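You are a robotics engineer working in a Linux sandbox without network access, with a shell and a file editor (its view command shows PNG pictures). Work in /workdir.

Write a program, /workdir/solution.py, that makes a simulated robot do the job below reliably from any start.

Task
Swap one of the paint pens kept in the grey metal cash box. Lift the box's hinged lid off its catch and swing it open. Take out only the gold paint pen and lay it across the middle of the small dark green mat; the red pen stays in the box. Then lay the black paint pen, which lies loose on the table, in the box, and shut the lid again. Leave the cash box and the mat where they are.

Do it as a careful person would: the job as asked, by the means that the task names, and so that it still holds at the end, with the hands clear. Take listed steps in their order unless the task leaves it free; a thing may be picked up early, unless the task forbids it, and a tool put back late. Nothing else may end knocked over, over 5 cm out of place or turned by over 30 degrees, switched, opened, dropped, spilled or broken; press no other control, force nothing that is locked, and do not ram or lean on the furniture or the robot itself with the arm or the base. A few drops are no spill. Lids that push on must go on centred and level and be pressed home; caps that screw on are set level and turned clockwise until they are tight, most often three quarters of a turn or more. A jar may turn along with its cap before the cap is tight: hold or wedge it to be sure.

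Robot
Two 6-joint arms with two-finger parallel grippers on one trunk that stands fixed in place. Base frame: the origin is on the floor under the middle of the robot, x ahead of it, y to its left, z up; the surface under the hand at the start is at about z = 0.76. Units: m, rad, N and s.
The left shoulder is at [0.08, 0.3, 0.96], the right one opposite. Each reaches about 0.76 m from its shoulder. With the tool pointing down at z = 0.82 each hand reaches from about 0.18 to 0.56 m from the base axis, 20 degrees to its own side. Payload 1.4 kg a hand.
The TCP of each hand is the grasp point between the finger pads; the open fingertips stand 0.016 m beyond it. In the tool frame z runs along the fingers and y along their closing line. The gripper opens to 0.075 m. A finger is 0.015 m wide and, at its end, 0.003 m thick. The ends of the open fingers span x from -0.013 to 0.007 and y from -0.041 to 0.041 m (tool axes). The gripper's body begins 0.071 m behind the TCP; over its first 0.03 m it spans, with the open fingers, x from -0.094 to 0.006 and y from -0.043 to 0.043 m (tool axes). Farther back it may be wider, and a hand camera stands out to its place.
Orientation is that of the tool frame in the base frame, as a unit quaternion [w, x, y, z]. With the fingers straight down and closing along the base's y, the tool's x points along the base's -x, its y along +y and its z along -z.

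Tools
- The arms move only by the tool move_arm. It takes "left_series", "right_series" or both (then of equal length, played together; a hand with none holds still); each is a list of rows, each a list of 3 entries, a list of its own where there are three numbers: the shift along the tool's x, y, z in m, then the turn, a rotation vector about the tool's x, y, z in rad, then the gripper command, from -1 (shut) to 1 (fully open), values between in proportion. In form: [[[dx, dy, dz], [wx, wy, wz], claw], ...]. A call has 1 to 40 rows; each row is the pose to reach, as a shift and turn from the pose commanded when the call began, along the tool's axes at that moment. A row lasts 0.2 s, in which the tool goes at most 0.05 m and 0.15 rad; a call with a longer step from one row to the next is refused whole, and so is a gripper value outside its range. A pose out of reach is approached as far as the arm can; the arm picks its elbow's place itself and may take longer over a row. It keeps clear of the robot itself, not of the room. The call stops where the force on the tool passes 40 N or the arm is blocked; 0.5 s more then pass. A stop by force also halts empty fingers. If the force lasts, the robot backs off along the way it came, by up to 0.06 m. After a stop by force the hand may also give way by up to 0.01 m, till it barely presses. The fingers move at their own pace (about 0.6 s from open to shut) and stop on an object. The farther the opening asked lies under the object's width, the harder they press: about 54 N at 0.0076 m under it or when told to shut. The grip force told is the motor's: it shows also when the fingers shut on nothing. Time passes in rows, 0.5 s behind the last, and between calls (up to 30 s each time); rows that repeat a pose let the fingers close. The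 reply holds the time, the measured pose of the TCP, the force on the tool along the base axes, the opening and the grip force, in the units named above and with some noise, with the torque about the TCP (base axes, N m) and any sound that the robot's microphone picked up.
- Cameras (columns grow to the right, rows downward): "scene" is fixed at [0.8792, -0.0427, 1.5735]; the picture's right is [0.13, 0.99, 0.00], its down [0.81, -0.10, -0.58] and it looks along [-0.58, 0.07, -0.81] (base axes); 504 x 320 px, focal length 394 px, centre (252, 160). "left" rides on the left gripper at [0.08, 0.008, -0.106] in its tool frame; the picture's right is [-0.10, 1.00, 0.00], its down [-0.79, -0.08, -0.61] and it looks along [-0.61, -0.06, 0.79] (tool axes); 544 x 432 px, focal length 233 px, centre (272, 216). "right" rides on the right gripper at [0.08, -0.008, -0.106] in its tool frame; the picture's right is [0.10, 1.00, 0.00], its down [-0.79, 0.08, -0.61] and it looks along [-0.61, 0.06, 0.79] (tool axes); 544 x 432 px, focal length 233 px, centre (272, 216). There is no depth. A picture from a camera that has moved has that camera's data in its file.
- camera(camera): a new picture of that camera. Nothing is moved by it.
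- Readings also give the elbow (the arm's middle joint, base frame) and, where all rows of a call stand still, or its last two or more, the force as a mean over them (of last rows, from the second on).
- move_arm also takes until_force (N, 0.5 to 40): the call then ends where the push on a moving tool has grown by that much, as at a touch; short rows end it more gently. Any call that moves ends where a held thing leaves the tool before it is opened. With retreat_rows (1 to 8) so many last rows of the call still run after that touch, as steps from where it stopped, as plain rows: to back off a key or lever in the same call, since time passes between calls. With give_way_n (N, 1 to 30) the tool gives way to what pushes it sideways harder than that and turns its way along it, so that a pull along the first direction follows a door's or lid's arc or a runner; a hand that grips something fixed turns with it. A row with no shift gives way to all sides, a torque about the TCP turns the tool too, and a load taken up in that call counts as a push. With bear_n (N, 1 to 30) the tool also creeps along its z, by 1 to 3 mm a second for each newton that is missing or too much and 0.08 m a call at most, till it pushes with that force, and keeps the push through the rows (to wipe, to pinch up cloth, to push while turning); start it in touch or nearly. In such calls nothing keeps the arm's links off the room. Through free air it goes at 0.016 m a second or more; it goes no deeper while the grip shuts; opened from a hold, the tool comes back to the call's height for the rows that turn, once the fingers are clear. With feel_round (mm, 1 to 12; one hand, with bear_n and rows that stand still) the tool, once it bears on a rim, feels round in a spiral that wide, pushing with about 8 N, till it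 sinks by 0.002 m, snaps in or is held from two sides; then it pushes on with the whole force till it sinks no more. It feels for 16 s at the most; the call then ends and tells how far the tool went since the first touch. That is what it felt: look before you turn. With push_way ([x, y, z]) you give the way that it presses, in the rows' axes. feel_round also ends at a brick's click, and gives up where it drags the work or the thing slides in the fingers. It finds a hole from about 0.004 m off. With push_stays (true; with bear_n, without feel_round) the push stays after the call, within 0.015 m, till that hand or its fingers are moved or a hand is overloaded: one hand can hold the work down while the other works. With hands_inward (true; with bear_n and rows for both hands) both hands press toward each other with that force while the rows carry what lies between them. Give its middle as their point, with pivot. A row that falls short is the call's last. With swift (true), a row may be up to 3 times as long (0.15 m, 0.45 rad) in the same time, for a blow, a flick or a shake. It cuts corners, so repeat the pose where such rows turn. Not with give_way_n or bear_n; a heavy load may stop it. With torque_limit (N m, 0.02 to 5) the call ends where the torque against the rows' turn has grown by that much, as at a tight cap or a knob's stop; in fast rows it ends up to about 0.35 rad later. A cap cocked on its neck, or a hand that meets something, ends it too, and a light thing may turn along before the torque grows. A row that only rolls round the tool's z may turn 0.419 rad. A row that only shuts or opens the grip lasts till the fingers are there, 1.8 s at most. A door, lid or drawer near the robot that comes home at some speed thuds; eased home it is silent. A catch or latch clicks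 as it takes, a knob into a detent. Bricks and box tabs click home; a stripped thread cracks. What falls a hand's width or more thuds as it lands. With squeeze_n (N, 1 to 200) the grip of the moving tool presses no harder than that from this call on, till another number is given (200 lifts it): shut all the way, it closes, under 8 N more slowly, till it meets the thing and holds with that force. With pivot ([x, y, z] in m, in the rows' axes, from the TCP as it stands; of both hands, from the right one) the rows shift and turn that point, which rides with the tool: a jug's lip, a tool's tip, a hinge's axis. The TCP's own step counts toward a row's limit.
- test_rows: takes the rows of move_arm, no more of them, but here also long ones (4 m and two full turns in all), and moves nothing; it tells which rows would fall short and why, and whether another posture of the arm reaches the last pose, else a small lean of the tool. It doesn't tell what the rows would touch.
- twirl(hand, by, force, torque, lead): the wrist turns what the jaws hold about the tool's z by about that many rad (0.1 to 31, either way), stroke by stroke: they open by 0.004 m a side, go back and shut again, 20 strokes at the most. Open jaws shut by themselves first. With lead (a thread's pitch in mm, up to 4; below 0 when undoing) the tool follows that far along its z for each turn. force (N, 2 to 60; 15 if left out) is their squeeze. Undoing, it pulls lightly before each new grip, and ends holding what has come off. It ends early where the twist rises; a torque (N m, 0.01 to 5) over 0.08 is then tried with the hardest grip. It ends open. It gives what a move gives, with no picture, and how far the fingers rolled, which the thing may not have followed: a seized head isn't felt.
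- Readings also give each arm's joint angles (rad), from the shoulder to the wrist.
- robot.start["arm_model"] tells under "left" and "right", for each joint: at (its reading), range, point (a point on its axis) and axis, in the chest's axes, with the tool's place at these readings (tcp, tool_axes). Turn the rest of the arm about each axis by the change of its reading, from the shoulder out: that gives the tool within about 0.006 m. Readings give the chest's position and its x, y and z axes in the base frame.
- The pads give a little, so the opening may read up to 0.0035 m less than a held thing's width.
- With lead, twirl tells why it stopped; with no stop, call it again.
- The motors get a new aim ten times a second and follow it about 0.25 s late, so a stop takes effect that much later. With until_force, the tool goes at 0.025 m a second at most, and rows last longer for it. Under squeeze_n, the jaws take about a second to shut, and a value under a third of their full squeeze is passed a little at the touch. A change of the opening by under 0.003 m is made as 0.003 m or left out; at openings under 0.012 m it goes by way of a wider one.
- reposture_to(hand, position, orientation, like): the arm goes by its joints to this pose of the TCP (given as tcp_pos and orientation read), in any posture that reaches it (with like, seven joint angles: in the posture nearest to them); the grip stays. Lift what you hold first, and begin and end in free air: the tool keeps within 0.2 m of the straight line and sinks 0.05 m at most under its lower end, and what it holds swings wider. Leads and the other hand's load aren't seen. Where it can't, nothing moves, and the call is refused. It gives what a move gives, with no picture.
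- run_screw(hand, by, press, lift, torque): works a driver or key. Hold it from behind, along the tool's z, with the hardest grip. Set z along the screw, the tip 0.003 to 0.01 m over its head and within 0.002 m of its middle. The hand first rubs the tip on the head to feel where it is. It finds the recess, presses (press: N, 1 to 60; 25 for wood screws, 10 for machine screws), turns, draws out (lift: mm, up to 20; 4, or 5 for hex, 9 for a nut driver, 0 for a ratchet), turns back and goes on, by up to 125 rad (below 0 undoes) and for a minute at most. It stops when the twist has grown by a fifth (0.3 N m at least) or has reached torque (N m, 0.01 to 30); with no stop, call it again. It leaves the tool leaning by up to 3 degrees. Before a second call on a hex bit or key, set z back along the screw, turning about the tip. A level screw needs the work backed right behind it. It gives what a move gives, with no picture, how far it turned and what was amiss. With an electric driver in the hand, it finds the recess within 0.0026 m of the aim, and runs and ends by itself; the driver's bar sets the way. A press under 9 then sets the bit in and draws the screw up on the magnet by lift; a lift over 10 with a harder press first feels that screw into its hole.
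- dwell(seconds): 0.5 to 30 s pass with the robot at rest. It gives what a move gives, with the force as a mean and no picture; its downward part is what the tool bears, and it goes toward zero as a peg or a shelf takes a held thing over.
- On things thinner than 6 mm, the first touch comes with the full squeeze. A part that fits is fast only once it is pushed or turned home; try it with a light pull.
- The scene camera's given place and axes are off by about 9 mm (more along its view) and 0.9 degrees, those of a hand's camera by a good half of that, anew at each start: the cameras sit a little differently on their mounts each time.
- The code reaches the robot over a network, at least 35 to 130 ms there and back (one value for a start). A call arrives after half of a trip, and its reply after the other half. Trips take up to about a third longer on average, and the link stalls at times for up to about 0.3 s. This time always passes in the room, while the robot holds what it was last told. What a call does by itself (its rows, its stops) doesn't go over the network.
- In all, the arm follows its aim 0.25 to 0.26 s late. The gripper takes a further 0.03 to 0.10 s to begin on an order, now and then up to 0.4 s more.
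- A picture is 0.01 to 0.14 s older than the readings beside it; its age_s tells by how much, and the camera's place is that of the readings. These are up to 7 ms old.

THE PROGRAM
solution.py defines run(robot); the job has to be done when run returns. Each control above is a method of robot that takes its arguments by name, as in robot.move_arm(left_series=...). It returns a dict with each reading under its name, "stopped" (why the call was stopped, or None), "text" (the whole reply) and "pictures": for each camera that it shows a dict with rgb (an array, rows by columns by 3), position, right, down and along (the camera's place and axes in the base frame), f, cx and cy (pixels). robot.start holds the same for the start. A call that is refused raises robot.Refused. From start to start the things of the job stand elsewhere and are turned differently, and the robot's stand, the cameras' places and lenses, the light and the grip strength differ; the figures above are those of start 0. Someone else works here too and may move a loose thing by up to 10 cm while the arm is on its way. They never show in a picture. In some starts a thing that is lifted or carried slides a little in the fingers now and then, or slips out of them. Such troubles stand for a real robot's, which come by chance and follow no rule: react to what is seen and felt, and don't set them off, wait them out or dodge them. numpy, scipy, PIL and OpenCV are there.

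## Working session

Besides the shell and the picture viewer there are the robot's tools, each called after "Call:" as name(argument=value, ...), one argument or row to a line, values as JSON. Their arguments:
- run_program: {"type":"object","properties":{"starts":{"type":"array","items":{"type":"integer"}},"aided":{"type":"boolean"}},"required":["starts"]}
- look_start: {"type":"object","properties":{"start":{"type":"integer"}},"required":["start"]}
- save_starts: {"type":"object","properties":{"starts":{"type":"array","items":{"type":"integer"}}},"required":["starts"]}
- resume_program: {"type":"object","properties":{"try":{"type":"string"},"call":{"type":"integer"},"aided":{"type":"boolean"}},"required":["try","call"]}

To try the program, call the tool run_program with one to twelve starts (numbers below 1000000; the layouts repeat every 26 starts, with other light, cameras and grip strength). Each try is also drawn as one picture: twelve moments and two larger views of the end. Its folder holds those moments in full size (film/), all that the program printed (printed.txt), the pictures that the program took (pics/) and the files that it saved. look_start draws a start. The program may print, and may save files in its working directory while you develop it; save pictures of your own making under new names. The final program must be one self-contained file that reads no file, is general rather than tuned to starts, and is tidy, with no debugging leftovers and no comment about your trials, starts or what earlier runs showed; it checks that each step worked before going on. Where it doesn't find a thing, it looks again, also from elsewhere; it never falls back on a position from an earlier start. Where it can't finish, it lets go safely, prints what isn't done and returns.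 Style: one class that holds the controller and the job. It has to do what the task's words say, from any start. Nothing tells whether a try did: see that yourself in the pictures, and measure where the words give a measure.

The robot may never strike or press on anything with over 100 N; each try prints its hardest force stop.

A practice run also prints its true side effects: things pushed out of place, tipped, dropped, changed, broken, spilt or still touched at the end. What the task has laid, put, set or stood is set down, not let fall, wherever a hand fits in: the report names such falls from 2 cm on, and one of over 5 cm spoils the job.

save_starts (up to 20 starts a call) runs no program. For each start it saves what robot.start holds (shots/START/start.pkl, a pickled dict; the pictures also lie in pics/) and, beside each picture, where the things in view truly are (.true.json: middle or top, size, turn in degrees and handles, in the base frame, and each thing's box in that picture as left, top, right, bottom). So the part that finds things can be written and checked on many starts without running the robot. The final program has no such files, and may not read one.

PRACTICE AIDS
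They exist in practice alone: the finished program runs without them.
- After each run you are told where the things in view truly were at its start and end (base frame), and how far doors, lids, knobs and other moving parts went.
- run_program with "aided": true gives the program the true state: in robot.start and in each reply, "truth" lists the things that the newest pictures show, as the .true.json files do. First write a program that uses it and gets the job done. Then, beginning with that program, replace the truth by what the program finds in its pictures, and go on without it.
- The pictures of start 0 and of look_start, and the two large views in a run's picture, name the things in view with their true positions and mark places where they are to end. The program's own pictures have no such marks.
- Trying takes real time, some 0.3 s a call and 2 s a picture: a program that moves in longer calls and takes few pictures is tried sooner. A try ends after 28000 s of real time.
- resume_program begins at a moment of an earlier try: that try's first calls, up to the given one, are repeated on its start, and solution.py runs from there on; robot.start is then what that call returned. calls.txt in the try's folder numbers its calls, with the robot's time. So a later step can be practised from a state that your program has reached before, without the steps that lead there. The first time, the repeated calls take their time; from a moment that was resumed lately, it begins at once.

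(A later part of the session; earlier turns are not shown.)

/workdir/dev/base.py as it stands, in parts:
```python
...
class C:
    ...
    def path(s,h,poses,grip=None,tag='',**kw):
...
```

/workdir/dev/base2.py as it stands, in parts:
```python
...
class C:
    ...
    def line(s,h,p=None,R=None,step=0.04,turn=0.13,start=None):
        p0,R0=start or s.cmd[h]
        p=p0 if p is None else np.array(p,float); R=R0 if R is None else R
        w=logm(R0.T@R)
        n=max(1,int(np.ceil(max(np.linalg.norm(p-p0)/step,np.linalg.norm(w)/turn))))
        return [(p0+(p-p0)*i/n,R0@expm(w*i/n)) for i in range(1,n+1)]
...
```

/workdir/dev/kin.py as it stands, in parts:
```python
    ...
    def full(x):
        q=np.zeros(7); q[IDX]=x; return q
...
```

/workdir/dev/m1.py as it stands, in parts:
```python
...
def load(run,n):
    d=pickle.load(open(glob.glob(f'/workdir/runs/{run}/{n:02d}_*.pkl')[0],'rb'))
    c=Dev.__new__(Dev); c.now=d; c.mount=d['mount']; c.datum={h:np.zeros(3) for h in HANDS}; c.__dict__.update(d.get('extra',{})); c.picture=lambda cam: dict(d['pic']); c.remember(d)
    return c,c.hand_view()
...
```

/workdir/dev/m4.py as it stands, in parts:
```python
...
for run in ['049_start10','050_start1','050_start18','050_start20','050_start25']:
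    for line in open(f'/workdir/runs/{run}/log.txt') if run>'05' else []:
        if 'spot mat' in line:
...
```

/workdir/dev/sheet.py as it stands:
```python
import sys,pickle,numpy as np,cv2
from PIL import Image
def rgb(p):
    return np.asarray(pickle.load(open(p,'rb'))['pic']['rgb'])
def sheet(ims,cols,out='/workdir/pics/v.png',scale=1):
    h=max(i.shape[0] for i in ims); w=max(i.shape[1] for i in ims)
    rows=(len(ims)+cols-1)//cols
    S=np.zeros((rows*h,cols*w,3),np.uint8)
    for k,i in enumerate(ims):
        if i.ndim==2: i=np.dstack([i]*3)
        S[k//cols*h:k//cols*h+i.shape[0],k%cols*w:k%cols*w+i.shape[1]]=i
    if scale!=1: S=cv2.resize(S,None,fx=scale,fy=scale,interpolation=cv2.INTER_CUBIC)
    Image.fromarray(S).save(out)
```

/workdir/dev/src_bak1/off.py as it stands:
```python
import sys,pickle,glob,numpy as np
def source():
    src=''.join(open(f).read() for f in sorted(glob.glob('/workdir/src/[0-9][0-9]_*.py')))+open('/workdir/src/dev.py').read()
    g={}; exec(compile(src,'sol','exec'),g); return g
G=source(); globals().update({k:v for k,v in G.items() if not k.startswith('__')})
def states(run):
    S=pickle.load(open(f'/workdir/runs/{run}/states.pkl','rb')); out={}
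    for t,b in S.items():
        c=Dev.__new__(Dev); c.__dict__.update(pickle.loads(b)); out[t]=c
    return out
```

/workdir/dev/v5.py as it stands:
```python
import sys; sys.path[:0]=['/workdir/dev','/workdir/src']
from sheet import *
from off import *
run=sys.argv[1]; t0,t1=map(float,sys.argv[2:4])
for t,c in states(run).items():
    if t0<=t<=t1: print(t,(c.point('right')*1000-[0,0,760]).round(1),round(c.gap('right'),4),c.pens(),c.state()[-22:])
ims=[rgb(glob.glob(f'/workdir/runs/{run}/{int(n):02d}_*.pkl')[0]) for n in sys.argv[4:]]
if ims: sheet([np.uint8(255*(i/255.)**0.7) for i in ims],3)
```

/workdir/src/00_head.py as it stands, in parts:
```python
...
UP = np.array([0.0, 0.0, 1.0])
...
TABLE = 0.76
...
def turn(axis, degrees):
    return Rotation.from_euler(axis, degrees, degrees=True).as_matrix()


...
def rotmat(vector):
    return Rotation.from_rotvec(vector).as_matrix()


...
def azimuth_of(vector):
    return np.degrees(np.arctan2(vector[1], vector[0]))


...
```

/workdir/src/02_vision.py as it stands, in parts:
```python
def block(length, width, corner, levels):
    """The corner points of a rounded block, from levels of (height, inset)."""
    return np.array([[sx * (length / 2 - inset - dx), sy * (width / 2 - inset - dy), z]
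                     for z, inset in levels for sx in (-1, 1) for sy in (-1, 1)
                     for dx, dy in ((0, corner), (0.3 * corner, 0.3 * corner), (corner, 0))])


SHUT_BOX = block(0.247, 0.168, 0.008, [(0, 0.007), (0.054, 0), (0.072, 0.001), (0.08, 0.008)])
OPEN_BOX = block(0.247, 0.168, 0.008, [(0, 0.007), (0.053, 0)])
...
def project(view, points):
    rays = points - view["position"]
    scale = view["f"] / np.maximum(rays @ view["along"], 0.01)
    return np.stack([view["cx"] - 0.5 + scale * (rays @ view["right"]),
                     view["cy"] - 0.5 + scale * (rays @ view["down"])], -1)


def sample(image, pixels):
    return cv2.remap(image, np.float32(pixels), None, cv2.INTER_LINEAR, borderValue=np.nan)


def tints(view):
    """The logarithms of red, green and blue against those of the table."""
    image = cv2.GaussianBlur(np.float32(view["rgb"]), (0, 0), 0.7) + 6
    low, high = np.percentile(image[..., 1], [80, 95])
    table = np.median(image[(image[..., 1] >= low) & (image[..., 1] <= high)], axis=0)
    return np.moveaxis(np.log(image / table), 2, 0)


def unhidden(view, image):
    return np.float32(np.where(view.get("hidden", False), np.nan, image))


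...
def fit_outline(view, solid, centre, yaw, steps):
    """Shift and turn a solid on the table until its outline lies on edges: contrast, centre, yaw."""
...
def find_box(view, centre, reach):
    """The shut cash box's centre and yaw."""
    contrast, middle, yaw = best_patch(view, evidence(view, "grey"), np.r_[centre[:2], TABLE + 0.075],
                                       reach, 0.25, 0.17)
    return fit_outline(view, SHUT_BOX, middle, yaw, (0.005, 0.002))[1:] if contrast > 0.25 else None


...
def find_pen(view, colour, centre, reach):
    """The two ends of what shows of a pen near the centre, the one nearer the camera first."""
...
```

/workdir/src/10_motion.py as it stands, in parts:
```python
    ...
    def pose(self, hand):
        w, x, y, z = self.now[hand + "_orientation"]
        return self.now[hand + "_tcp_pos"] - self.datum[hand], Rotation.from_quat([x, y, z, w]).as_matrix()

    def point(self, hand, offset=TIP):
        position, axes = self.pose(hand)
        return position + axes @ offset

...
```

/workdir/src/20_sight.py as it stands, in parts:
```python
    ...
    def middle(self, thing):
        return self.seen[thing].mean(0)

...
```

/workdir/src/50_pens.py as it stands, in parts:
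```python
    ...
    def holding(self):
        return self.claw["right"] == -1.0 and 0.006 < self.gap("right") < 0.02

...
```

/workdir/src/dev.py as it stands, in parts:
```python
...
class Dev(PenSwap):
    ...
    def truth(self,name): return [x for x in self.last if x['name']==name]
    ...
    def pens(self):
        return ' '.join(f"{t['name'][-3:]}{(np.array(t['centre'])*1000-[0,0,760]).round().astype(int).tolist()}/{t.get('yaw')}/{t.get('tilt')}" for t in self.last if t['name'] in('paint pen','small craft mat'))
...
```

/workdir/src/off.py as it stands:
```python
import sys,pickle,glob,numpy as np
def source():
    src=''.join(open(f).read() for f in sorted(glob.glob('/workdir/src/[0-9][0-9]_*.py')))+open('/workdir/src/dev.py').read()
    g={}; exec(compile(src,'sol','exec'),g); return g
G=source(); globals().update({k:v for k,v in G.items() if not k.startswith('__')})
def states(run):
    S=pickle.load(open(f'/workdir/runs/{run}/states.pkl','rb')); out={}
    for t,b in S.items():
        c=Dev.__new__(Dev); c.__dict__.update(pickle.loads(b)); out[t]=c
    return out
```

```bash
cd /workdir/dev; python v5.py 053_start2 86 112 9 10 11
```

```text
86.3 [463.7  81.8  16.3] 0.0045 pen[489, 92, 10]/-86.0/90 mat[541, -217, 1]/-78.0/0 pen[386, -80, 6]/-90.0/90 pen[537, 113, 10]/-85.0/90  moved [ 2. 12.] 4.0 0
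87.5 [460.4  79.8  37.1] 0.0045 pen[489, 92, 10]/-86.0/90 mat[541, -217, 1]/-78.0/0 pen[386, -80, 6]/-90.0/90 pen[537, 113, 10]/-85.0/90  moved [ 2. 12.] 4.0 0
88.6 [461.6 104.9  72.6] 0.0336 pen[489, 92, 10]/-86.0/90 mat[541, -217, 1]/-78.0/0 pen[386, -80, 6]/-90.0/90 pen[537, 113, 10]/-85.0/90  moved [ 2. 12.] 4.0 0
91.4 [457.7 102.1  35.7] 0.0336 pen[489, 92, 10]/-86.0/90 mat[541, -217, 1]/-78.0/0 pen[386, -80, 6]/-90.0/90 pen[537, 113, 10]/-85.0/90  moved [ 2. 12.] 4.0 0
94.7 [454.  100.3  26.2] 0.0336 pen[489, 92, 10]/-86.0/90 mat[541, -217, 1]/-78.0/0 pen[386, -80, 6]/-90.0/90 pen[537, 113, 10]/-85.0/90  moved [ 2. 12.] 4.0 0
97.7 [455.2 101.2  16.2] 0.0336 pen[489, 92, 10]/-86.0/90 mat[541, -217, 1]/-78.0/0 pen[386, -80, 6]/-90.0/90 pen[537, 113, 10]/-85.0/90  moved [ 2. 12.] 4.0 0
99.4 [454.8 100.8  16.5] 0.0221 pen[489, 92, 10]/-86.0/90 mat[541, -217, 1]/-78.0/0 pen[386, -80, 6]/-90.0/90 pen[537, 113, 10]/-85.0/90  moved [ 2. 12.] 4.0 0
102.4 [455.5 101.4  10.3] 0.0221 pen[487, 85, 10]/-92.0/90 mat[541, -217, 1]/-78.0/0 pen[386, -80, 6]/-90.0/90 pen[537, 95, 10]/-100.0/90  moved [ 2. 12.] 4.0 0
105.4 [457.1 104.   11.1] 0.0221 pen[488, 85, 10]/-94.0/90 mat[541, -217, 1]/-78.0/0 pen[386, -80, 6]/-90.0/90 pen[537, 93, 10]/-103.0/90  moved [ 2. 12.] 4.0 0
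108.4 [454.9 101.6  10.6] 0.0221 pen[488, 85, 10]/-94.0/90 mat[541, -217, 1]/-78.0/0 pen[386, -80, 6]/-90.0/90 pen[537, 93, 10]/-103.0/90  moved [ 2. 12.] 4.0 0
110.1 [455.3 101.4  11.1] 0.0131 pen[488, 86, 10]/-95.0/90 mat[541, -217, 1]/-78.0/0 pen[386, -80, 6]/-90.0/90 pen[537, 93, 10]/-103.0/90  moved [ 2. 12.] 4.0 0
111.7 [453.9  99.   81.9] 0.0131 pen[486, 84, 80]/-95.0/89 mat[541, -217, 1]/-78.0/0 pen[386, -80, 6]/-90.0/90 pen[537, 93, 10]/-103.0/90  moved [ 2. 12.] 4.0 0
```

View /workdir/pics/v.png

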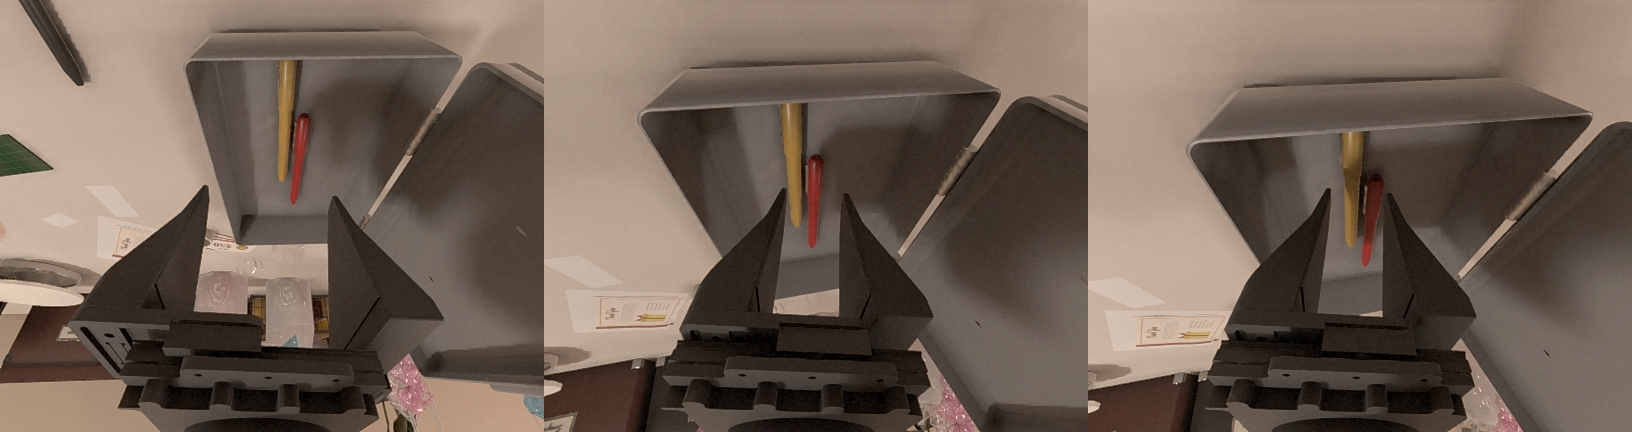

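```bash
cd /workdir/dev; cat ../src/off.py m1.py | head -50; cat > w1.py <<'E'
import sys; sys.path[:0]=['/workdir/dev','/workdir/src']
from off import *
import numpy as np
for run in sys.argv[1:]:
    print(run); last=None
    for t,c in states(run).items():
        if c.tray is None or 'red' not in c.seen: continue
        if c.holding(): print('   grip tip',(c.point('right')[:2]*1000).round(),'tilt',c.tilt); break
        key=(tuple(c.seen['red'].ravel()),tuple(c.tray[0]))
        if key==last: continue
        last=key
        b=c.truth('cash box'); pens=sorted([p for p in c.last if p['name']=='paint pen' and p['centre'][2]>0.768],key=lambda p:p['centre'][0])
        if not b or len(pens)<2: continue
        red=pens[-1]['centre']; b=b[0]['centre']
        print('  ',t,'tray-true',((c.tray[0][:2]-b[:2])*1000).round(),'rednear-true',round((c.seen['red'][0][0]-red[0]+0.069)*1000),'redfar-true',round((c.seen['red'][1][0]-red[0]-0.069)*1000),'redy',round((c.middle('red')[1]-red[1])*1000),'wall->red',round((c.seen['red'][0][0]-c.tray[0][0]+0.121)*1000),'true',round((red[0]-0.069-b[0]+0.121)*1000),'rednear',round(c.seen['red'][0][0]*1000))
E
python w1.py 052_start1 052_start20 053_start11 053_start18 053_start2 053_start20 053_start25 053_start8
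```

```text
import sys,pickle,glob,numpy as np
def source():
    src=''.join(open(f).read() for f in sorted(glob.glob('/workdir/src/[0-9][0-9]_*.py')))+open('/workdir/src/dev.py').read()
    g={}; exec(compile(src,'sol','exec'),g); return g
G=source(); globals().update({k:v for k,v in G.items() if not k.startswith('__')})
def states(run):
    S=pickle.load(open(f'/workdir/runs/{run}/states.pkl','rb')); out={}
    for t,b in S.items():
        c=Dev.__new__(Dev); c.__dict__.update(pickle.loads(b)); out[t]=c
    return out
import sys; sys.path[:0]=['/workdir/dev','/workdir/src']
from sheet import *
from off import *
def load(run,n):
    d=pickle.load(open(glob.glob(f'/workdir/runs/{run}/{n:02d}_*.pkl')[0],'rb'))
    c=Dev.__new__(Dev); c.now=d; c.mount=d['mount']; c.datum={h:np.zeros(3) for h in HANDS}; c.__dict__.update(d.get('extra',{})); c.picture=lambda cam: dict(d['pic']); c.remember(d)
    return c,c.hand_view()
if __name__=='__main__':
    ims=[]
    for a in sys.argv[1:]:
        run,n=a.split(':'); c,v=load(run,int(n))
        m=c.truth('small craft mat')[0]['centre']
        pen = cv2.dilate(np.uint8(evidence(v, "gold") > 0), np.ones((7, 7))) > 0
        w={**v,'hidden':pen|v['hidden']}
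        s=evidence(w,'green'); print(a,best_patch(w,s,np.r_[m[:2],TABLE],0.13,.08,.05),m,find_mat(v,np.array(m),.13))
        ims+=[np.uint8(255*(v['rgb']/255.)**.7)[100:340,130:420],np.uint8(np.nan_to_num(s)*127+128)[100:340,130:420]]
    sheet(ims,4,scale=1.3)
052_start1
   63.6 tray-true [ 8. 17.] rednear-true 7 redfar-true 25 redy 25 wall->red 66 true 67 rednear 479
   75.4 tray-true [10. 17.] rednear-true 8 redfar-true 27 redy 23 wall->red 65 true 67 rednear 480
   77.0 tray-true [10. 17.] rednear-true 2 redfar-true 30 redy 19 wall->red 59 true 67 rednear 474
   105.7 tray-true [10. 17.] rednear-true -1 redfar-true 22 redy 14 wall->red 56 true 67 rednear 471
   grip tip [450.  50.] tilt 10
052_start20
   57.2 tray-true [-9. -0.] rednear-true -9 redfar-true -13 redy -1 wall->red 68 true 68 rednear 417
   64.4 tray-true [-9. -0.] rednear-true -8 redfar-true -11 redy -2 wall->red 69 true 68 rednear 418
   66.2 tray-true [-9. -0.] rednear-true -6 redfar-true -9 redy -3 wall->red 71 true 68 rednear 420
   94.4 tray-true [-9. -0.] rednear-true -7 redfar-true -10 redy -3 wall->red 70 true 68 rednear 419
   grip tip [399. 130.] tilt 20
053_start11
   67.5 tray-true [ 6. 22.] rednear-true 4 redfar-true 23 redy 30 wall->red 67 true 68 rednear 425
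   75.6 tray-true [ 8. 22.] rednear-true 5 redfar-true 24 redy 30 wall->red 66 true 68 rednear 426
   77.5 tray-true [ 8. 22.] rednear-true 3 redfar-true 31 redy 31 wall->red 64 true 68 rednear 424
   97.4 tray-true [ 8. 22.] rednear-true -2 redfar-true 22 redy 26 wall->red 58 true 68 rednear 419
   grip tip [405. 103.] tilt 20
053_start18
   52.9 tray-true [-5.  6.] rednear-true -5 redfar-true -6 redy 5 wall->red 68 true 68 rednear 466
   60.7 tray-true [-7.  6.] rednear-true -6 redfar-true -8 redy 4 wall->red 69 true 68 rednear 465
   62.6 tray-true [-7.  6.] rednear-true -3 redfar-true -4 redy 2 wall->red 72 true 68 rednear 468
   89.2 tray-true [-7.  6.] rednear-true 16 redfar-true -7 redy 2 wall->red 91 true 68 rednear 487
   grip tip [455. 136.] tilt 30
053_start2
   61.6 tray-true [15. 21.] rednear-true -1 redfar-true 11 redy 26 wall->red 50 true 67 rednear 467
   70.3 tray-true [19. 19.] rednear-true 0 redfar-true 12 redy 24 wall->red 48 true 67 rednear 468
   71.7 tray-true [19. 19.] rednear-true 1 redfar-true 21 redy 22 wall->red 49 true 67 rednear 469
   94.7 tray-true [19. 19.] rednear-true -6 redfar-true 8 redy 19 wall->red 42 true 67 rednear 462
   grip tip [455. 101.] tilt 15
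053_start20
   57.7 tray-true [-10.   0.] rednear-true -10 redfar-true -13 redy 0 wall->red 68 true 68 rednear 413
   65.4 tray-true [-10.   0.] rednear-true -9 redfar-true -12 redy -1 wall->red 69 true 68 rednear 414
   66.7 tray-true [-10.   0.] rednear-true -6 redfar-true -10 redy -2 wall->red 72 true 68 rednear 417
   91.7 tray-true [-10.   0.] rednear-true -4 redfar-true -11 redy -3 wall->red 74 true 68 rednear 419
   grip tip [400. 132.] tilt 20
053_start25
   58.1 tray-true [ 9. 16.] rednear-true 7 redfar-true 32 redy 27 wall->red 65 true 67 rednear 528
   66.4 tray-true [ 1. 16.] rednear-true 8 redfar-true 32 redy 25 wall->red 75 true 67 rednear 529
   68.1 tray-true [ 1. 16.] rednear-true 3 redfar-true 35 redy 23 wall->red 70 true 67 rednear 524
   87.7 tray-true [ 1. 16.] rednear-true 0 redfar-true 29 redy 19 wall->red 66 true 67 rednear 521
   grip tip [507.  49.] tilt 30
053_start8
   55.6 tray-true [-1.  1.] rednear-true -8 redfar-true -8 redy 1 wall->red 61 true 68 rednear 414
   62.8 tray-true [ 1. -3.] rednear-true -6 redfar-true -7 redy 0 wall->red 61 true 68 rednear 416
   64.4 tray-true [ 1. -3.] rednear-true -6 redfar-true -6 redy 1 wall->red 61 true 68 rednear 416
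   88.9 tray-true [ 1. -3.] rednear-true -2 redfar-true -8 redy 0 wall->red 65 true 68 rednear 420
   grip tip [399.  82.] tilt 15
```

```bash
cd /workdir/dev; cat sheet.py | head -20; cat > w2.py <<'E'
from m1 import *
import re,os
from multiprocessing import Pool
RIM=block(0.245,0.166,0.008,[(0.053,0)])
def job(a):
    run,n=a
    try: c,v=load(run,n)
    except Exception as e: return
    d=c.now; c.box_centre,c.box_axes=d['box']
    b=c.truth('cash box'); pens=sorted([p for p in c.last if p['name']=='paint pen' and p['centre'][2]>0.768 and p['centre'][2]<0.78],key=lambda p:p['centre'][0])
    if not b or len(pens)<1 or c.box_centre is None: return
    if abs(c.point('right')[2]-TABLE-0.12)>0.025 or np.linalg.norm(c.point('right')[1]-c.box_centre[1])>0.05: return
    e=find_pen(v,'red',np.r_[c.box_centre[:2],0.77],0.1)
    if e is None: return
    red=np.array(pens[-1]['centre']); b=b[0]
    o=[]
    for s in (OPEN_BOX,RIM):
        k,cen,yaw=fit_outline(v,s,c.box_centre,azimuth_of(c.box_axes[:,0]),(0.004,0.002))
        o+=[round(k,2),round((e[0][0]-cen[0]-(red[0]-0.069-b['centre'][0]))*1000),round((e[0][1]-cen[1]-(red[1]-0.069*np.sin(np.radians(pens[-1]['yaw']+90))-b['centre'][1]))*1000),round(yaw-b['yaw'],1)]
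    return run,n,o
A=[]
for f in sorted(glob.glob('/workdir/runs/0[45]*/[0-9][0-9]_right.pkl')):
    run=f.split('/')[3]; n=int(os.path.basename(f)[:2])
    if int(run[:3])>=44 and n>=4: A.append((run,n))
seen={}
with Pool(8) as p:
    for r in p.map(job,A):
        if r:
            k=r[0].split('_')[1]; seen[k]=seen.get(k,0)+1
            if seen[k]<=4: print(r)
E
nproc; time python w2.py
```

```text
import sys,pickle,numpy as np,cv2
from PIL import Image
def rgb(p):
    return np.asarray(pickle.load(open(p,'rb'))['pic']['rgb'])
def sheet(ims,cols,out='/workdir/pics/v.png',scale=1):
    h=max(i.shape[0] for i in ims); w=max(i.shape[1] for i in ims)
    rows=(len(ims)+cols-1)//cols
    S=np.zeros((rows*h,cols*w,3),np.uint8)
    for k,i in enumerate(ims):
        if i.ndim==2: i=np.dstack([i]*3)
        S[k//cols*h:k//cols*h+i.shape[0],k%cols*w:k%cols*w+i.shape[1]]=i
    if scale!=1: S=cv2.resize(S,None,fx=scale,fy=scale,interpolation=cv2.INTER_CUBIC)
    Image.fromarray(S).save(out)
2
('049_start10', 4, [np.float32(0.35), -5, 2, np.float64(-0.9), np.float32(0.43), -5, 2, np.float64(-0.9)])
('049_start10', 7, [np.float32(0.36), -4, 3, np.float64(-0.9), np.float32(0.44), -4, 3, np.float64(-0.9)])
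('049_start10', 21, [np.float32(0.29), -1, 4, np.float64(-0.9), np.float32(0.39), 1, 2, np.float64(0.1)])
('049_start10', 22, [np.float32(0.39), 7, 6, np.float64(-1.8), np.float32(0.46), 3, 4, np.float64(-0.9)])
('050_start1', 6, [np.float32(0.23), -22, 12, np.float64(0.4), np.float32(0.19), 8, 12, np.float64(0.4)])
('050_start1', 12, [np.float32(0.23), -22, 11, np.float64(0.4), np.float32(0.23), -22, 13, np.float64(0.4)])
('050_start1', 16, [np.float32(0.43), -19, 5, np.float64(-5.2), np.float32(0.4), -17, 7, np.float64(-3.4)])
('050_start1', 34, [np.float32(0.28), 6, 8, np.float64(-1.5), np.float32(0.32), 22, 10, np.float64(-3.4)])
('050_start18', 4, [np.float32(0.42), 0, 1, np.float64(-1.9), np.float32(0.4), 2, 1, np.float64(-3.8)])
('050_start18', 9, [np.float32(0.43), 0, 0, np.float64(-1.0), np.float32(0.41), 0, 0, np.float64(-2.9)])
('050_start18', 15, [np.float32(0.42), 0, -1, np.float64(-1.0), np.float32(0.39), 2, -1, np.float64(-2.9)])
('050_start20', 4, [np.float32(0.38), 1, -1, np.float64(1.5), np.float32(0.43), 5, -1, np.float64(1.5)])
('050_start20', 9, [np.float32(0.38), 2, -1, np.float64(0.6), np.float32(0.43), 6, -1, np.float64(0.6)])
('050_start20', 15, [np.float32(0.38), 1, -1, np.float64(1.5), np.float32(0.38), 3, 3, np.float64(-1.3)])
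('050_start25', 4, [np.float32(0.28), 6, 5, np.float64(0.8), np.float32(0.27), 4, 7, np.float64(0.8)])
('050_start25', 9, [np.float32(0.27), 5, 4, np.float64(0.8), np.float32(0.28), 3, 6, np.float64(0.8)])
('052_start20', 4, [np.float32(0.4), 0, -1, np.float64(1.5), np.float32(0.43), 2, -1, np.float64(1.5)])
('053_start11', 5, [np.float32(0.29), -1, 1, np.float64(3.5), np.float32(0.37), -37, -3, np.float64(3.5)])
('053_start11', 10, [np.float32(0.28), -2, 1, np.float64(3.5), np.float32(0.34), -36, -1, np.float64(2.6)])
('053_start11', 13, [np.float32(0.42), -6, -5, np.float64(4.4), np.float32(0.48), -22, -5, np.float64(3.5)])
('053_start11', 14, [np.float32(0.42), -6, -6, np.float64(4.4), np.float32(0.48), -24, -6, np.float64(3.5)])
('053_start18', 4, [np.float32(0.42), 0, 2, np.float64(-3.9), np.float32(0.4), -8, 0, np.float64(-3.9)])
('053_start2', 4, [np.float32(0.35), -17, 3, np.float64(1.6), np.float32(0.39), -25, 3, np.float64(1.6)])
('053_start2', 9, [np.float32(0.37), -19, 4, np.float64(1.6), np.float32(0.4), -25, 4, np.float64(1.6)])
('053_start2', 17, [np.float32(0.42), -35, 334, np.float64(0.6), np.float32(0.4), -31, 336, np.float64(1.6)])
('053_start2', 24, [np.float32(0.37), -36, 329, np.float64(0.6), np.float32(0.37), -32, 329, np.float64(1.6)])
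('053_start25', 4, [np.float32(0.26), -2, 7, np.float64(0.8), np.float32(0.31), 4, 7, np.float64(0.8)])
('053_start25', 9, [np.float32(0.27), 8, 5, np.float64(0.8), np.float32(0.29), 4, 7, np.float64(0.8)])
('053_start8', 4, [np.float32(0.42), -7, -2, np.float64(2.9), np.float32(0.49), -5, -2, np.float64(2.9)])
('053_start8', 9, [np.float32(0.39), -7, 1, np.float64(1.1), np.float32(0.49), -5, -1, np.float64(2.0)])
('053_start8', 16, [np.float32(0.39), -6, 0, np.float64(2.0), np.float32(0.48), -6, 0, np.float64(2.0)])
('053_start8', 20, [np.float32(0.44), -6, -2, np.float64(2.9), np.float32(0.51), -4, -2, np.float64(2.9)])
real	0m4.515s
user	0m8.004s
sys	0m0.495s
```

```bash
cd /workdir/dev; cat > w3.py <<'E'
from m1 import *
import re,os
import matplotlib; matplotlib.use('Agg'); import matplotlib.pyplot as plt
runs=sys.argv[1:]
fig,ax=plt.subplots(3,4,figsize=(18,10)); ax=ax.ravel(); ims=[]
for k,run in enumerate(runs):
    S=states(run)
    L=open(f'/workdir/runs/{run}/log.txt').read() if os.path.exists(f'/workdir/runs/{run}/log.txt') else open(f'/workdir/runs/{run}/printed.txt').read()
    L=L[:L.index(' grip ')]
    ns=[int(n) for n in re.findall(r'pic (\d+) spot red',L)][-3:]
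    for n in ns:
        c,v=load(run,n)
        if getattr(c,'tray',None) is None: continue
        centre,axes=c.tray
        b=c.truth('cash box')[0]; pens=sorted([p for p in c.last if p['name']=='paint pen' and p['centre'][2]>0.768 and p['centre'][2]<0.78],key=lambda p:p['centre'][0])
        e=find_pen(v,'red',np.r_[centre[:2],0.77],0.1)
        xs=np.arange(-0.05,0.04,0.001)
        rim=centre+np.array([[[x-0.121,y,0.053] for y in np.arange(-0.05,0.051,0.005)] for x in xs])@axes.T
        light=np.median(sample(unhidden(v,tints(v)[1]),project(v,rim)),axis=1)
        true=pens[-1]['centre'][0]-0.069-b['centre'][0]+0.121
        ax[k].plot((xs+centre[0]-0.121-e[0][0]+true)*1000,light,label=str(n))
    ims.append(np.uint8(255*(v['rgb']/255.)**.7)[20:300,100:440])
    ax[k].set_title(run); ax[k].grid(); ax[k].legend()
plt.tight_layout(); plt.savefig('/workdir/pics/p.png',dpi=80); sheet(ims,4)
E
python w3.py 052_start1 052_start20 053_start11 053_start18 053_start2 053_start25 053_start8 049_start10 2>&1 | tail -5
```

```text
Traceback (most recent call last):
  File "/workdir/dev/w3.py", line 3, in <module>
    import matplotlib; matplotlib.use('Agg'); import matplotlib.pyplot as plt
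    ^^^^^^^^^^^^^^^^^
ModuleNotFoundError: No module named 'matplotlib'
```

```bash
cd /workdir/dev; cat > w3.py <<'E'
from m1 import *
import re,os
runs=sys.argv[1:]; ims=[]
for k,run in enumerate(runs):
    L=open(f'/workdir/runs/{run}/log.txt').read() if os.path.exists(f'/workdir/runs/{run}/log.txt') else open(f'/workdir/runs/{run}/printed.txt').read()
    L=L[:L.index(' grip ')] if ' grip ' in L else L
    ns=[int(n) for n in re.findall(r'pic (\d+) spot red',L)][-3:]
    P=np.full((240,340,3),255,np.uint8); cv2.line(P,(200,0),(200,240),(150,150,150))
    for j,n in enumerate(ns):
        c,v=load(run,n)
        if getattr(c,'tray',None) is None: continue
        centre,axes=c.tray
        b=c.truth('cash box')[0]; pens=sorted([p for p in c.last if p['name']=='paint pen' and p['centre'][2]>0.768 and p['centre'][2]<0.78],key=lambda p:p['centre'][0])
        e=find_pen(v,'red',np.r_[centre[:2],0.77],0.1)
        xs=np.arange(-0.05,0.04,0.001)
        rim=centre+np.array([[[x-0.121,y,0.053] for y in np.arange(-0.05,0.051,0.005)] for x in xs])@axes.T
        light=np.nan_to_num(np.median(sample(unhidden(v,tints(v)[1]),project(v,rim)),axis=1))
        true=pens[-1]['centre'][0]-0.069-b['centre'][0]+0.121
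        X=(xs+centre[0]-0.121-e[0][0]+true)*1000
        cv2.polylines(P,[np.int32(np.c_[200+X*4,30-light*100])],False,[(255,0,0),(0,160,0),(0,0,255)][j],1)
    cv2.putText(P,run,(5,230),0,.5,(0,0,0))
    ims+=[np.uint8(255*(v['rgb']/255.)**.7)[20:260,100:440],P]
sheet(ims,4)
E
python w3.py 052_start1 052_start20 053_start11 053_start18 053_start2 053_start25 053_start8 049_start10 2>&1 | tail -5
```

```text
(no output)
```

View /workdir/pics/v.png

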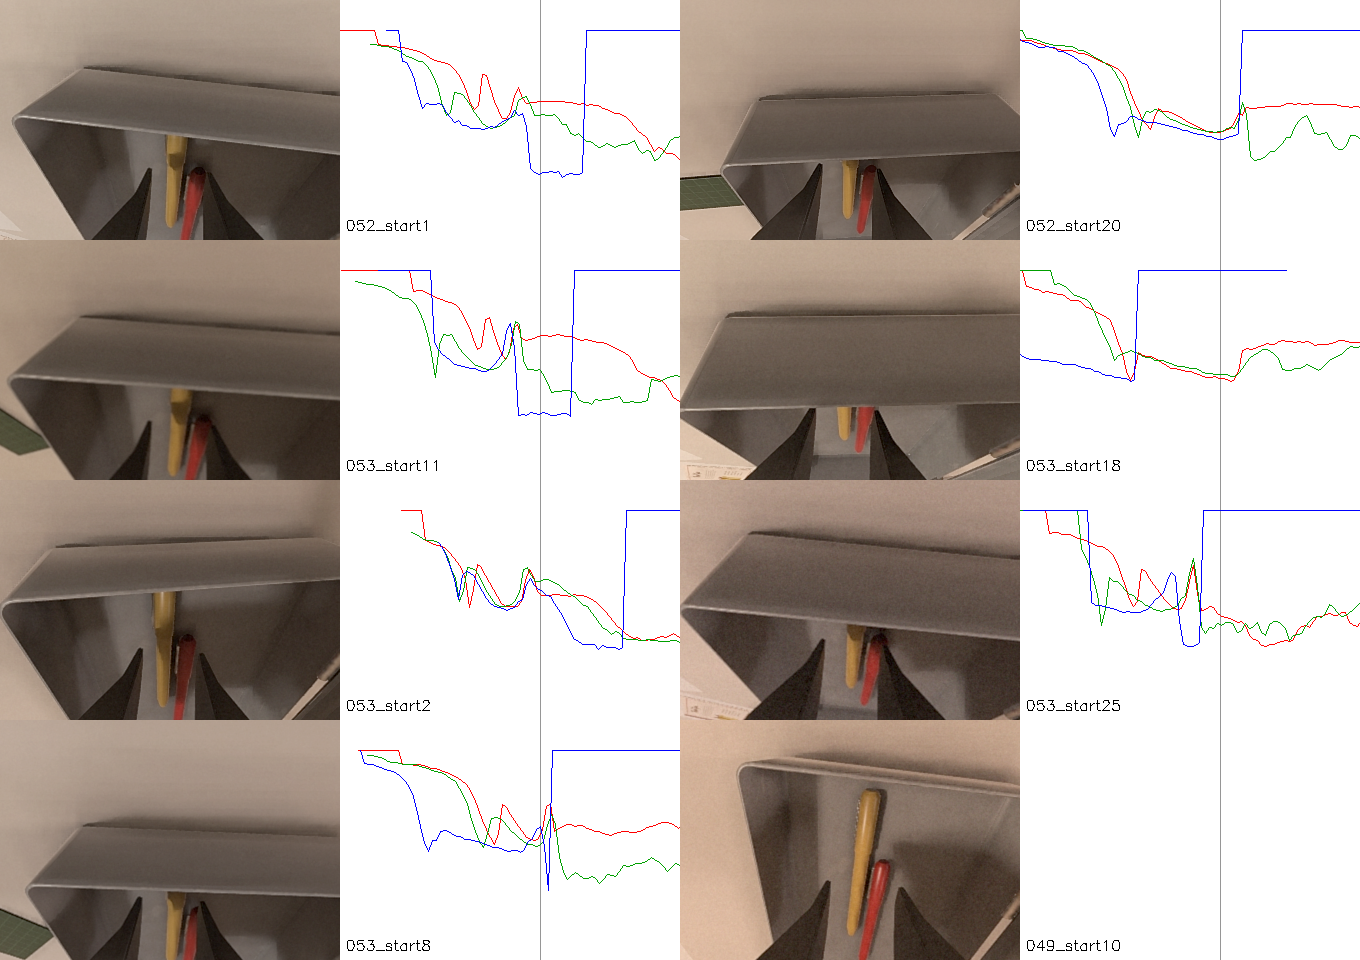

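```bash
cd /workdir/dev; cat > w4.py <<'E'
from m1 import *
ims=[]
for a in sys.argv[1:]:
    run,n=a.split(':'); c,v=load(run,int(n)); c.box_centre,c.box_axes=c.now['box']
    k,cen,yaw=fit_outline(v,OPEN_BOX,c.box_centre,azimuth_of(c.box_axes[:,0]),(0.004,0.002))
    im=np.uint8(255*(v['rgb']/255.)**.7).copy()
    hull=cv2.convexHull(np.int32(project(v,cen+OPEN_BOX@turn('z',yaw).T)))
    cv2.polylines(im,[hull],True,(0,255,0),1)
    r,g,b=tints(v); sh=np.nan_to_num(unhidden(v,3*(b-r)-g))
    ims+=[im[:300,120:520],np.uint8(np.clip(sh*100,0,255))[:300,120:520]]
sheet(ims,4)
E
python w4.py 053_start2:9 053_start25:9 053_start8:9 050_start1:6
```

```text
(no output)
```

View /workdir/pics/v.png

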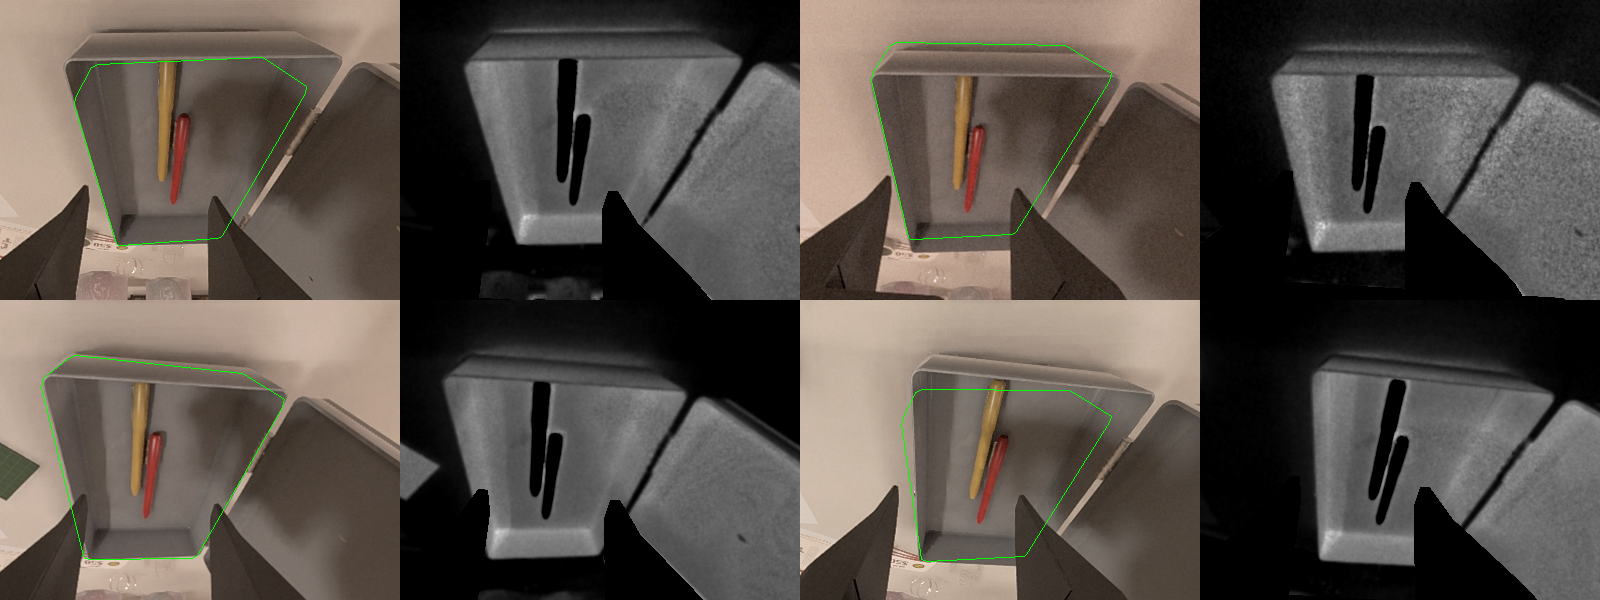

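```bash
cd /workdir/dev; cat > w5.py <<'E'
from m1 import *
import re,os,time
def outline(view, points):
    pixels = project(view, points)
    hull = cv2.convexHull(np.float32(pixels), returnPoints=False)[:, 0]
    rim, inward = [], []
    for a, b in zip(hull, np.roll(hull, -1)):
        du, dv = pixels[b] - pixels[a]
        count = round(np.hypot(du, dv) / 4)
        rim += [points[a] + (points[b] - points[a]) * (i + 0.5) / count for i in range(count)]
        inward += [np.array([-dv, du]) / np.hypot(du, dv)] * count
    return np.array(rim), np.array(inward)
def fit6(view, solid, centre, yaw, seed=0, N=1500, it=16):
    red, green, blue = tints(view)
    shade = unhidden(view, 3 * (blue - red) - green)
    rng=np.random.default_rng(seed)
    centre, axes = np.r_[centre[:2], TABLE], turn('z', yaw)
    cov=np.diag([0.012,0.012,0.012,0.05,0.05,0.04])**2
    for width in np.geomspace(6,1.2,it):
        rim, inward = outline(view, centre + solid @ axes.T)
        soft = cv2.GaussianBlur(shade, (2 * round(width) + 1,) * 2, 0.6 * width)
        moves = rng.multivariate_normal(np.zeros(6), cov, N)
        pixels = project(view, centre + moves[:,None,:3] + (rim - centre) @ rotmat(-moves[:,3:]))
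        inner, outer = (sample(soft, pixels + side * width * inward) for side in (1, -1))
        contrast = np.tanh(np.nan_to_num(inner - outer) / 0.5).mean(1)
        best = moves[np.argsort(contrast)[-N//15:]]
        m=best.mean(0); cov=np.cov(best.T)*1.3
        centre, axes = centre+m[:3], rotmat(m[3:])@axes
    return contrast.max(), centre, axes
def righted(c,v,centre,axes):
    w=np.cross(axes[:,2],UP); R=rotmat(w); tip=c.point('right')
    cen=tip+R@(centre-tip); dz=TABLE-cen[2]
    u={**v,'position':tip+R@(v['position']-tip)+dz*UP,**{k:R@v[k] for k in('right','down','along')}}
    return u,cen+dz*UP,R@axes,w,dz
if __name__=='__main__':
  for run in sys.argv[1:]:
    L=open(f'/workdir/runs/{run}/log.txt').read() if os.path.exists(f'/workdir/runs/{run}/log.txt') else open(f'/workdir/runs/{run}/printed.txt').read()
    ns=[3]+sorted({int(n) for n in re.findall(r'pic (\d+) spot red',L)})[:6]
    print(run)
    for n in ns:
        c,v=load(run,n); bc,ba=c.now['box']; b=c.truth('cash box')[0]
        if n==3: bc,yaw=find_box(v,np.array(b['centre']),0.13); ba=turn('z',yaw)
        t=time.time()
        k,cen,ax=fit6(v,SHUT_BOX if n==3 else OPEN_BOX,bc,azimuth_of(ba[:,0]))
        u,cen,ax,w,dz=righted(c,v,cen,ax)
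        A=c.pose('right')[1]
        s=f"  {n} h {c.point('right')[2]-TABLE:.3f} tilt {np.degrees(np.arccos(-A[2,2])):.0f} k {k:.2f} lean {np.degrees(w[:2]).round(1)} true-read z {(dz-c.datum['right'][2])*1000:.0f} datum {-c.datum['right'][2]*1000:.0f} box-true {((cen[:2]-b['centre'][:2])*1000).round()} yaw {azimuth_of(ax[:,0])-b['yaw']:.1f}"
        e=find_pen(u,'red',np.r_[cen[:2],0.77],0.1) if n>3 else None
        if e is not None: s+=f" red len {np.linalg.norm(e[1]-e[0])*1000:.0f} wall->red {((e[0]-cen)@ax[:,0]+0.121)*1000:.0f}"
        print(s,f'{time.time()-t:.1f}s')
E
python w5.py 052_start1 053_start11 053_start18 053_start2 053_start25 053_start8 053_start20
```

```text
052_start1
  3 h 0.151 tilt 17 k 0.30 lean [-9.8  4. ] true-read z 49 datum -0 box-true [ 0. 36.] yaw 87.4 0.1s
  6 h 0.125 tilt 16 k 0.52 lean [-4.9  3. ] true-read z -5 datum -0 box-true [ 0. 13.] yaw -3.3 red len 139 wall->red 62 0.2s
  12 h 0.121 tilt 16 k 0.48 lean [-4.3  3. ] true-read z -6 datum -0 box-true [ 2. 13.] yaw -3.3 red len 140 wall->red 61 0.2s
  13 h 0.067 tilt 20 k 0.35 lean [-1.8  2.8] true-read z -8 datum -0 box-true [-8. 18.] yaw -4.0 red len 141 wall->red 67 0.3s
  14 h 0.032 tilt 20 k 0.32 lean [-5.1  1.5] true-read z -6 datum -7 box-true [-6. 13.] yaw -3.9 red len 150 wall->red 69 0.3s
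  21 h 0.121 tilt 16 k 0.51 lean [-5.   2.9] true-read z -5 datum -3 box-true [ 2. 12.] yaw -3.4 red len 141 wall->red 61 0.2s
  25 h 0.121 tilt 16 k 0.47 lean [-3.5  2.5] true-read z -8 datum -6 box-true [ 4. 14.] yaw -3.2 red len 140 wall->red 61 0.2s
053_start11
  3 h 0.148 tilt 16 k 0.32 lean [-1.7  3. ] true-read z -11 datum -0 box-true [-3. 21.] yaw 4.1 0.1s
  5 h 0.123 tilt 16 k 0.50 lean [-0.3  3.3] true-read z -9 datum -0 box-true [-3. 25.] yaw 4.3 red len 139 wall->red 63 0.2s
  10 h 0.121 tilt 16 k 0.47 lean [-0.6  3.4] true-read z -9 datum -0 box-true [-2. 24.] yaw 4.2 red len 140 wall->red 62 0.2s
  11 h 0.067 tilt 20 k 0.36 lean [0.7 3.3] true-read z -10 datum -0 box-true [-9. 26.] yaw 3.7 red len 140 wall->red 67 0.2s
  12 h 0.032 tilt 20 k 0.32 lean [-0.1  3.1] true-read z -10 datum -9 box-true [-7. 24.] yaw 3.4 red len 138 wall->red 70 0.3s
  13 h 0.122 tilt 16 k 0.51 lean [-1.4  3.4] true-read z -7 datum -9 box-true [-1. 21.] yaw 4.2 red len 140 wall->red 62 0.2s
  14 h 0.122 tilt 16 k 0.51 lean [-1.1  3.4] true-read z -7 datum -9 box-true [-1. 22.] yaw 4.1 red len 140 wall->red 62 0.2s
053_start18
  3 h 0.148 tilt 27 k 0.29 lean [-2.3 -0.5] true-read z -1 datum -0 box-true [-5. -0.] yaw -2.1 0.1s
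  4 h 0.109 tilt 25 k 0.43 lean [-2.4 -0.9] true-read z -2 datum -0 box-true [-4.  1.] yaw -1.7 red len 140 wall->red 66 0.2s
  9 h 0.123 tilt 26 k 0.41 lean [-2.5 -1. ] true-read z -1 datum -0 box-true [-4.  0.] yaw -1.9 red len 140 wall->red 67 0.2s
  10 h 0.071 tilt 31 k 0.39 lean [-2.4 -1.3] true-read z -2 datum -0 box-true [-2. -0.] yaw -2.6 red len 143 wall->red 65 0.2s
  11 h 0.036 tilt 31 k 0.37 lean [-3.1 -1.4] true-read z -3 datum -3 box-true [-3.  2.] yaw -1.9 red len 125 wall->red 86 0.2s
  17 h 0.125 tilt 27 k 0.42 lean [-3.  -0.9] true-read z -0 datum 1 box-true [-5.  1.] yaw -1.7 red len 140 wall->red 67 0.2s
  21 h 0.111 tilt 26 k 0.42 lean [-3.5 -0.7] true-read z -1 datum -0 box-true [-4.  0.] yaw -1.6 red len 140 wall->red 68 0.2s
053_start2
  3 h 0.150 tilt 27 k 0.30 lean [-2.8 -0.4] true-read z -13 datum -0 box-true [-4. 15.] yaw 1.6 0.1s
  4 h 0.124 tilt 21 k 0.50 lean [-3.1  0.6] true-read z -7 datum -0 box-true [-4. 16.] yaw 2.0 red len 141 wall->red 61 0.2s
  9 h 0.124 tilt 21 k 0.50 lean [-4.   0.7] true-read z -6 datum -0 box-true [-2. 13.] yaw 1.8 red len 141 wall->red 61 0.2s
  10 h 0.067 tilt 22 k 0.30 lean [-9.7  1. ] true-read z -5 datum -0 box-true [1. 6.] yaw 1.8 red len 141 wall->red 60 0.2s
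  11 h 0.036 tilt 22 k 0.24 lean [-9.7  0. ] true-read z -4 datum -8 box-true [ 1. 10.] yaw 2.6 red len 148 wall->red 61 0.3s
  17 h 0.120 tilt 21 k 0.51 lean [-3.2  0.6] true-read z -7 datum -5 box-true [-2. 15.] yaw 1.8 red len 139 wall->red 63 0.2s
  24 h 0.110 tilt 20 k 0.49 lean [-3.4  0.6] true-read z -9 datum -5 box-true [-3. 17.] yaw 1.9 red len 141 wall->red 61 0.2s
053_start25
  3 h 0.149 tilt 27 k 0.30 lean [-1.5  2.6] true-read z -14 datum -0 box-true [-3. 17.] yaw 1.9 0.1s
  4 h 0.114 tilt 20 k 0.45 lean [-0.9  3.2] true-read z -9 datum -0 box-true [ 0. 20.] yaw 2.2 red len 141 wall->red 59 0.2s
  9 h 0.124 tilt 21 k 0.45 lean [-2.3  3.4] true-read z -7 datum -0 box-true [ 0. 15.] yaw 2.0 red len 140 wall->red 61 0.2s
  10 h 0.075 tilt 30 k 0.38 lean [-0.5  3.4] true-read z -9 datum -0 box-true [-10.  19.] yaw 1.8 red len 141 wall->red 66 0.3s
  11 h 0.030 tilt 30 k 0.31 lean [-2.9  2.2] true-read z -8 datum -9 box-true [-7. 16.] yaw 2.1 red len 148 wall->red 72 0.3s
  17 h 0.127 tilt 22 k 0.50 lean [-1.6  3.2] true-read z -7 datum -10 box-true [-0. 17.] yaw 2.3 red len 140 wall->red 62 0.2s
  21 h 0.115 tilt 21 k 0.46 lean [-2.7  3.6] true-read z -8 datum -7 box-true [-1. 14.] yaw 1.9 red len 140 wall->red 63 0.2s
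053_start8
  3 h 0.147 tilt 16 k 0.32 lean [ 1.  -0.8] true-read z -3 datum -0 box-true [1. 3.] yaw 2.5 0.1s
  4 h 0.124 tilt 16 k 0.41 lean [0. 0.] true-read z 3 datum -0 box-true [1. 1.] yaw 2.6 red len 140 wall->red 61 0.2s
  9 h 0.124 tilt 16 k 0.40 lean [ 0.4 -0.1] true-read z 3 datum -0 box-true [ 3. -1.] yaw 1.4 red len 139 wall->red 61 0.2s
  10 h 0.068 tilt 11 k 0.31 lean [ 6.7 -1.1] true-read z -5 datum -0 box-true [-8. 10.] yaw 3.0 red len 142 wall->red 69 0.2s
  11 h 0.030 tilt 15 k 0.26 lean [-0.4 -2.4] true-read z 2 datum -1 box-true [-3.  3.] yaw 3.7 red len 155 wall->red 72 0.3s
  16 h 0.126 tilt 16 k 0.43 lean [ 0.7 -0.2] true-read z 2 datum -0 box-true [2. 2.] yaw 2.6 red len 140 wall->red 61 0.2s
  20 h 0.114 tilt 15 k 0.40 lean [ 1.6 -0.2] true-read z 1 datum 1 box-true [3. 4.] yaw 2.9 red len 139 wall->red 61 0.2s
053_start20
  3 h 0.151 tilt 21 k 0.26 lean [ 1.  -1.3] true-read z -5 datum -0 box-true [-8.  1.] yaw 0.2 0.1s
  4 h 0.122 tilt 21 k 0.36 lean [ 0.7 -0.2] true-read z 2 datum -0 box-true [-10.   4.] yaw 1.8 red len 136 wall->red 70 0.2s
  9 h 0.124 tilt 21 k 0.36 lean [-0.8 -0.6] true-read z 2 datum -0 box-true [-6. -5.] yaw -1.4 red len 138 wall->red 68 0.2s
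  10 h 0.070 tilt 22 k 0.31 lean [-0.3 -1.5] true-read z 1 datum -0 box-true [-2. -2.] yaw -0.7 red len 143 wall->red 66 0.2s
  11 h 0.031 tilt 21 k 0.30 lean [-4.2 -4. ] true-read z 5 datum -2 box-true [1. 3.] yaw 3.4 red len 170 wall->red 72 0.2s
  17 h 0.124 tilt 21 k 0.38 lean [ 2.7 -0.6] true-read z 0 datum -5 box-true [-7.  6.] yaw 1.0 red len 137 wall->red 69 0.2s
  21 h 0.112 tilt 20 k 0.37 lean [-0.3 -0.5] true-read z 2 datum 0 box-true [-5. -0.] yaw 0.5 red len 138 wall->red 69 0.2s
```

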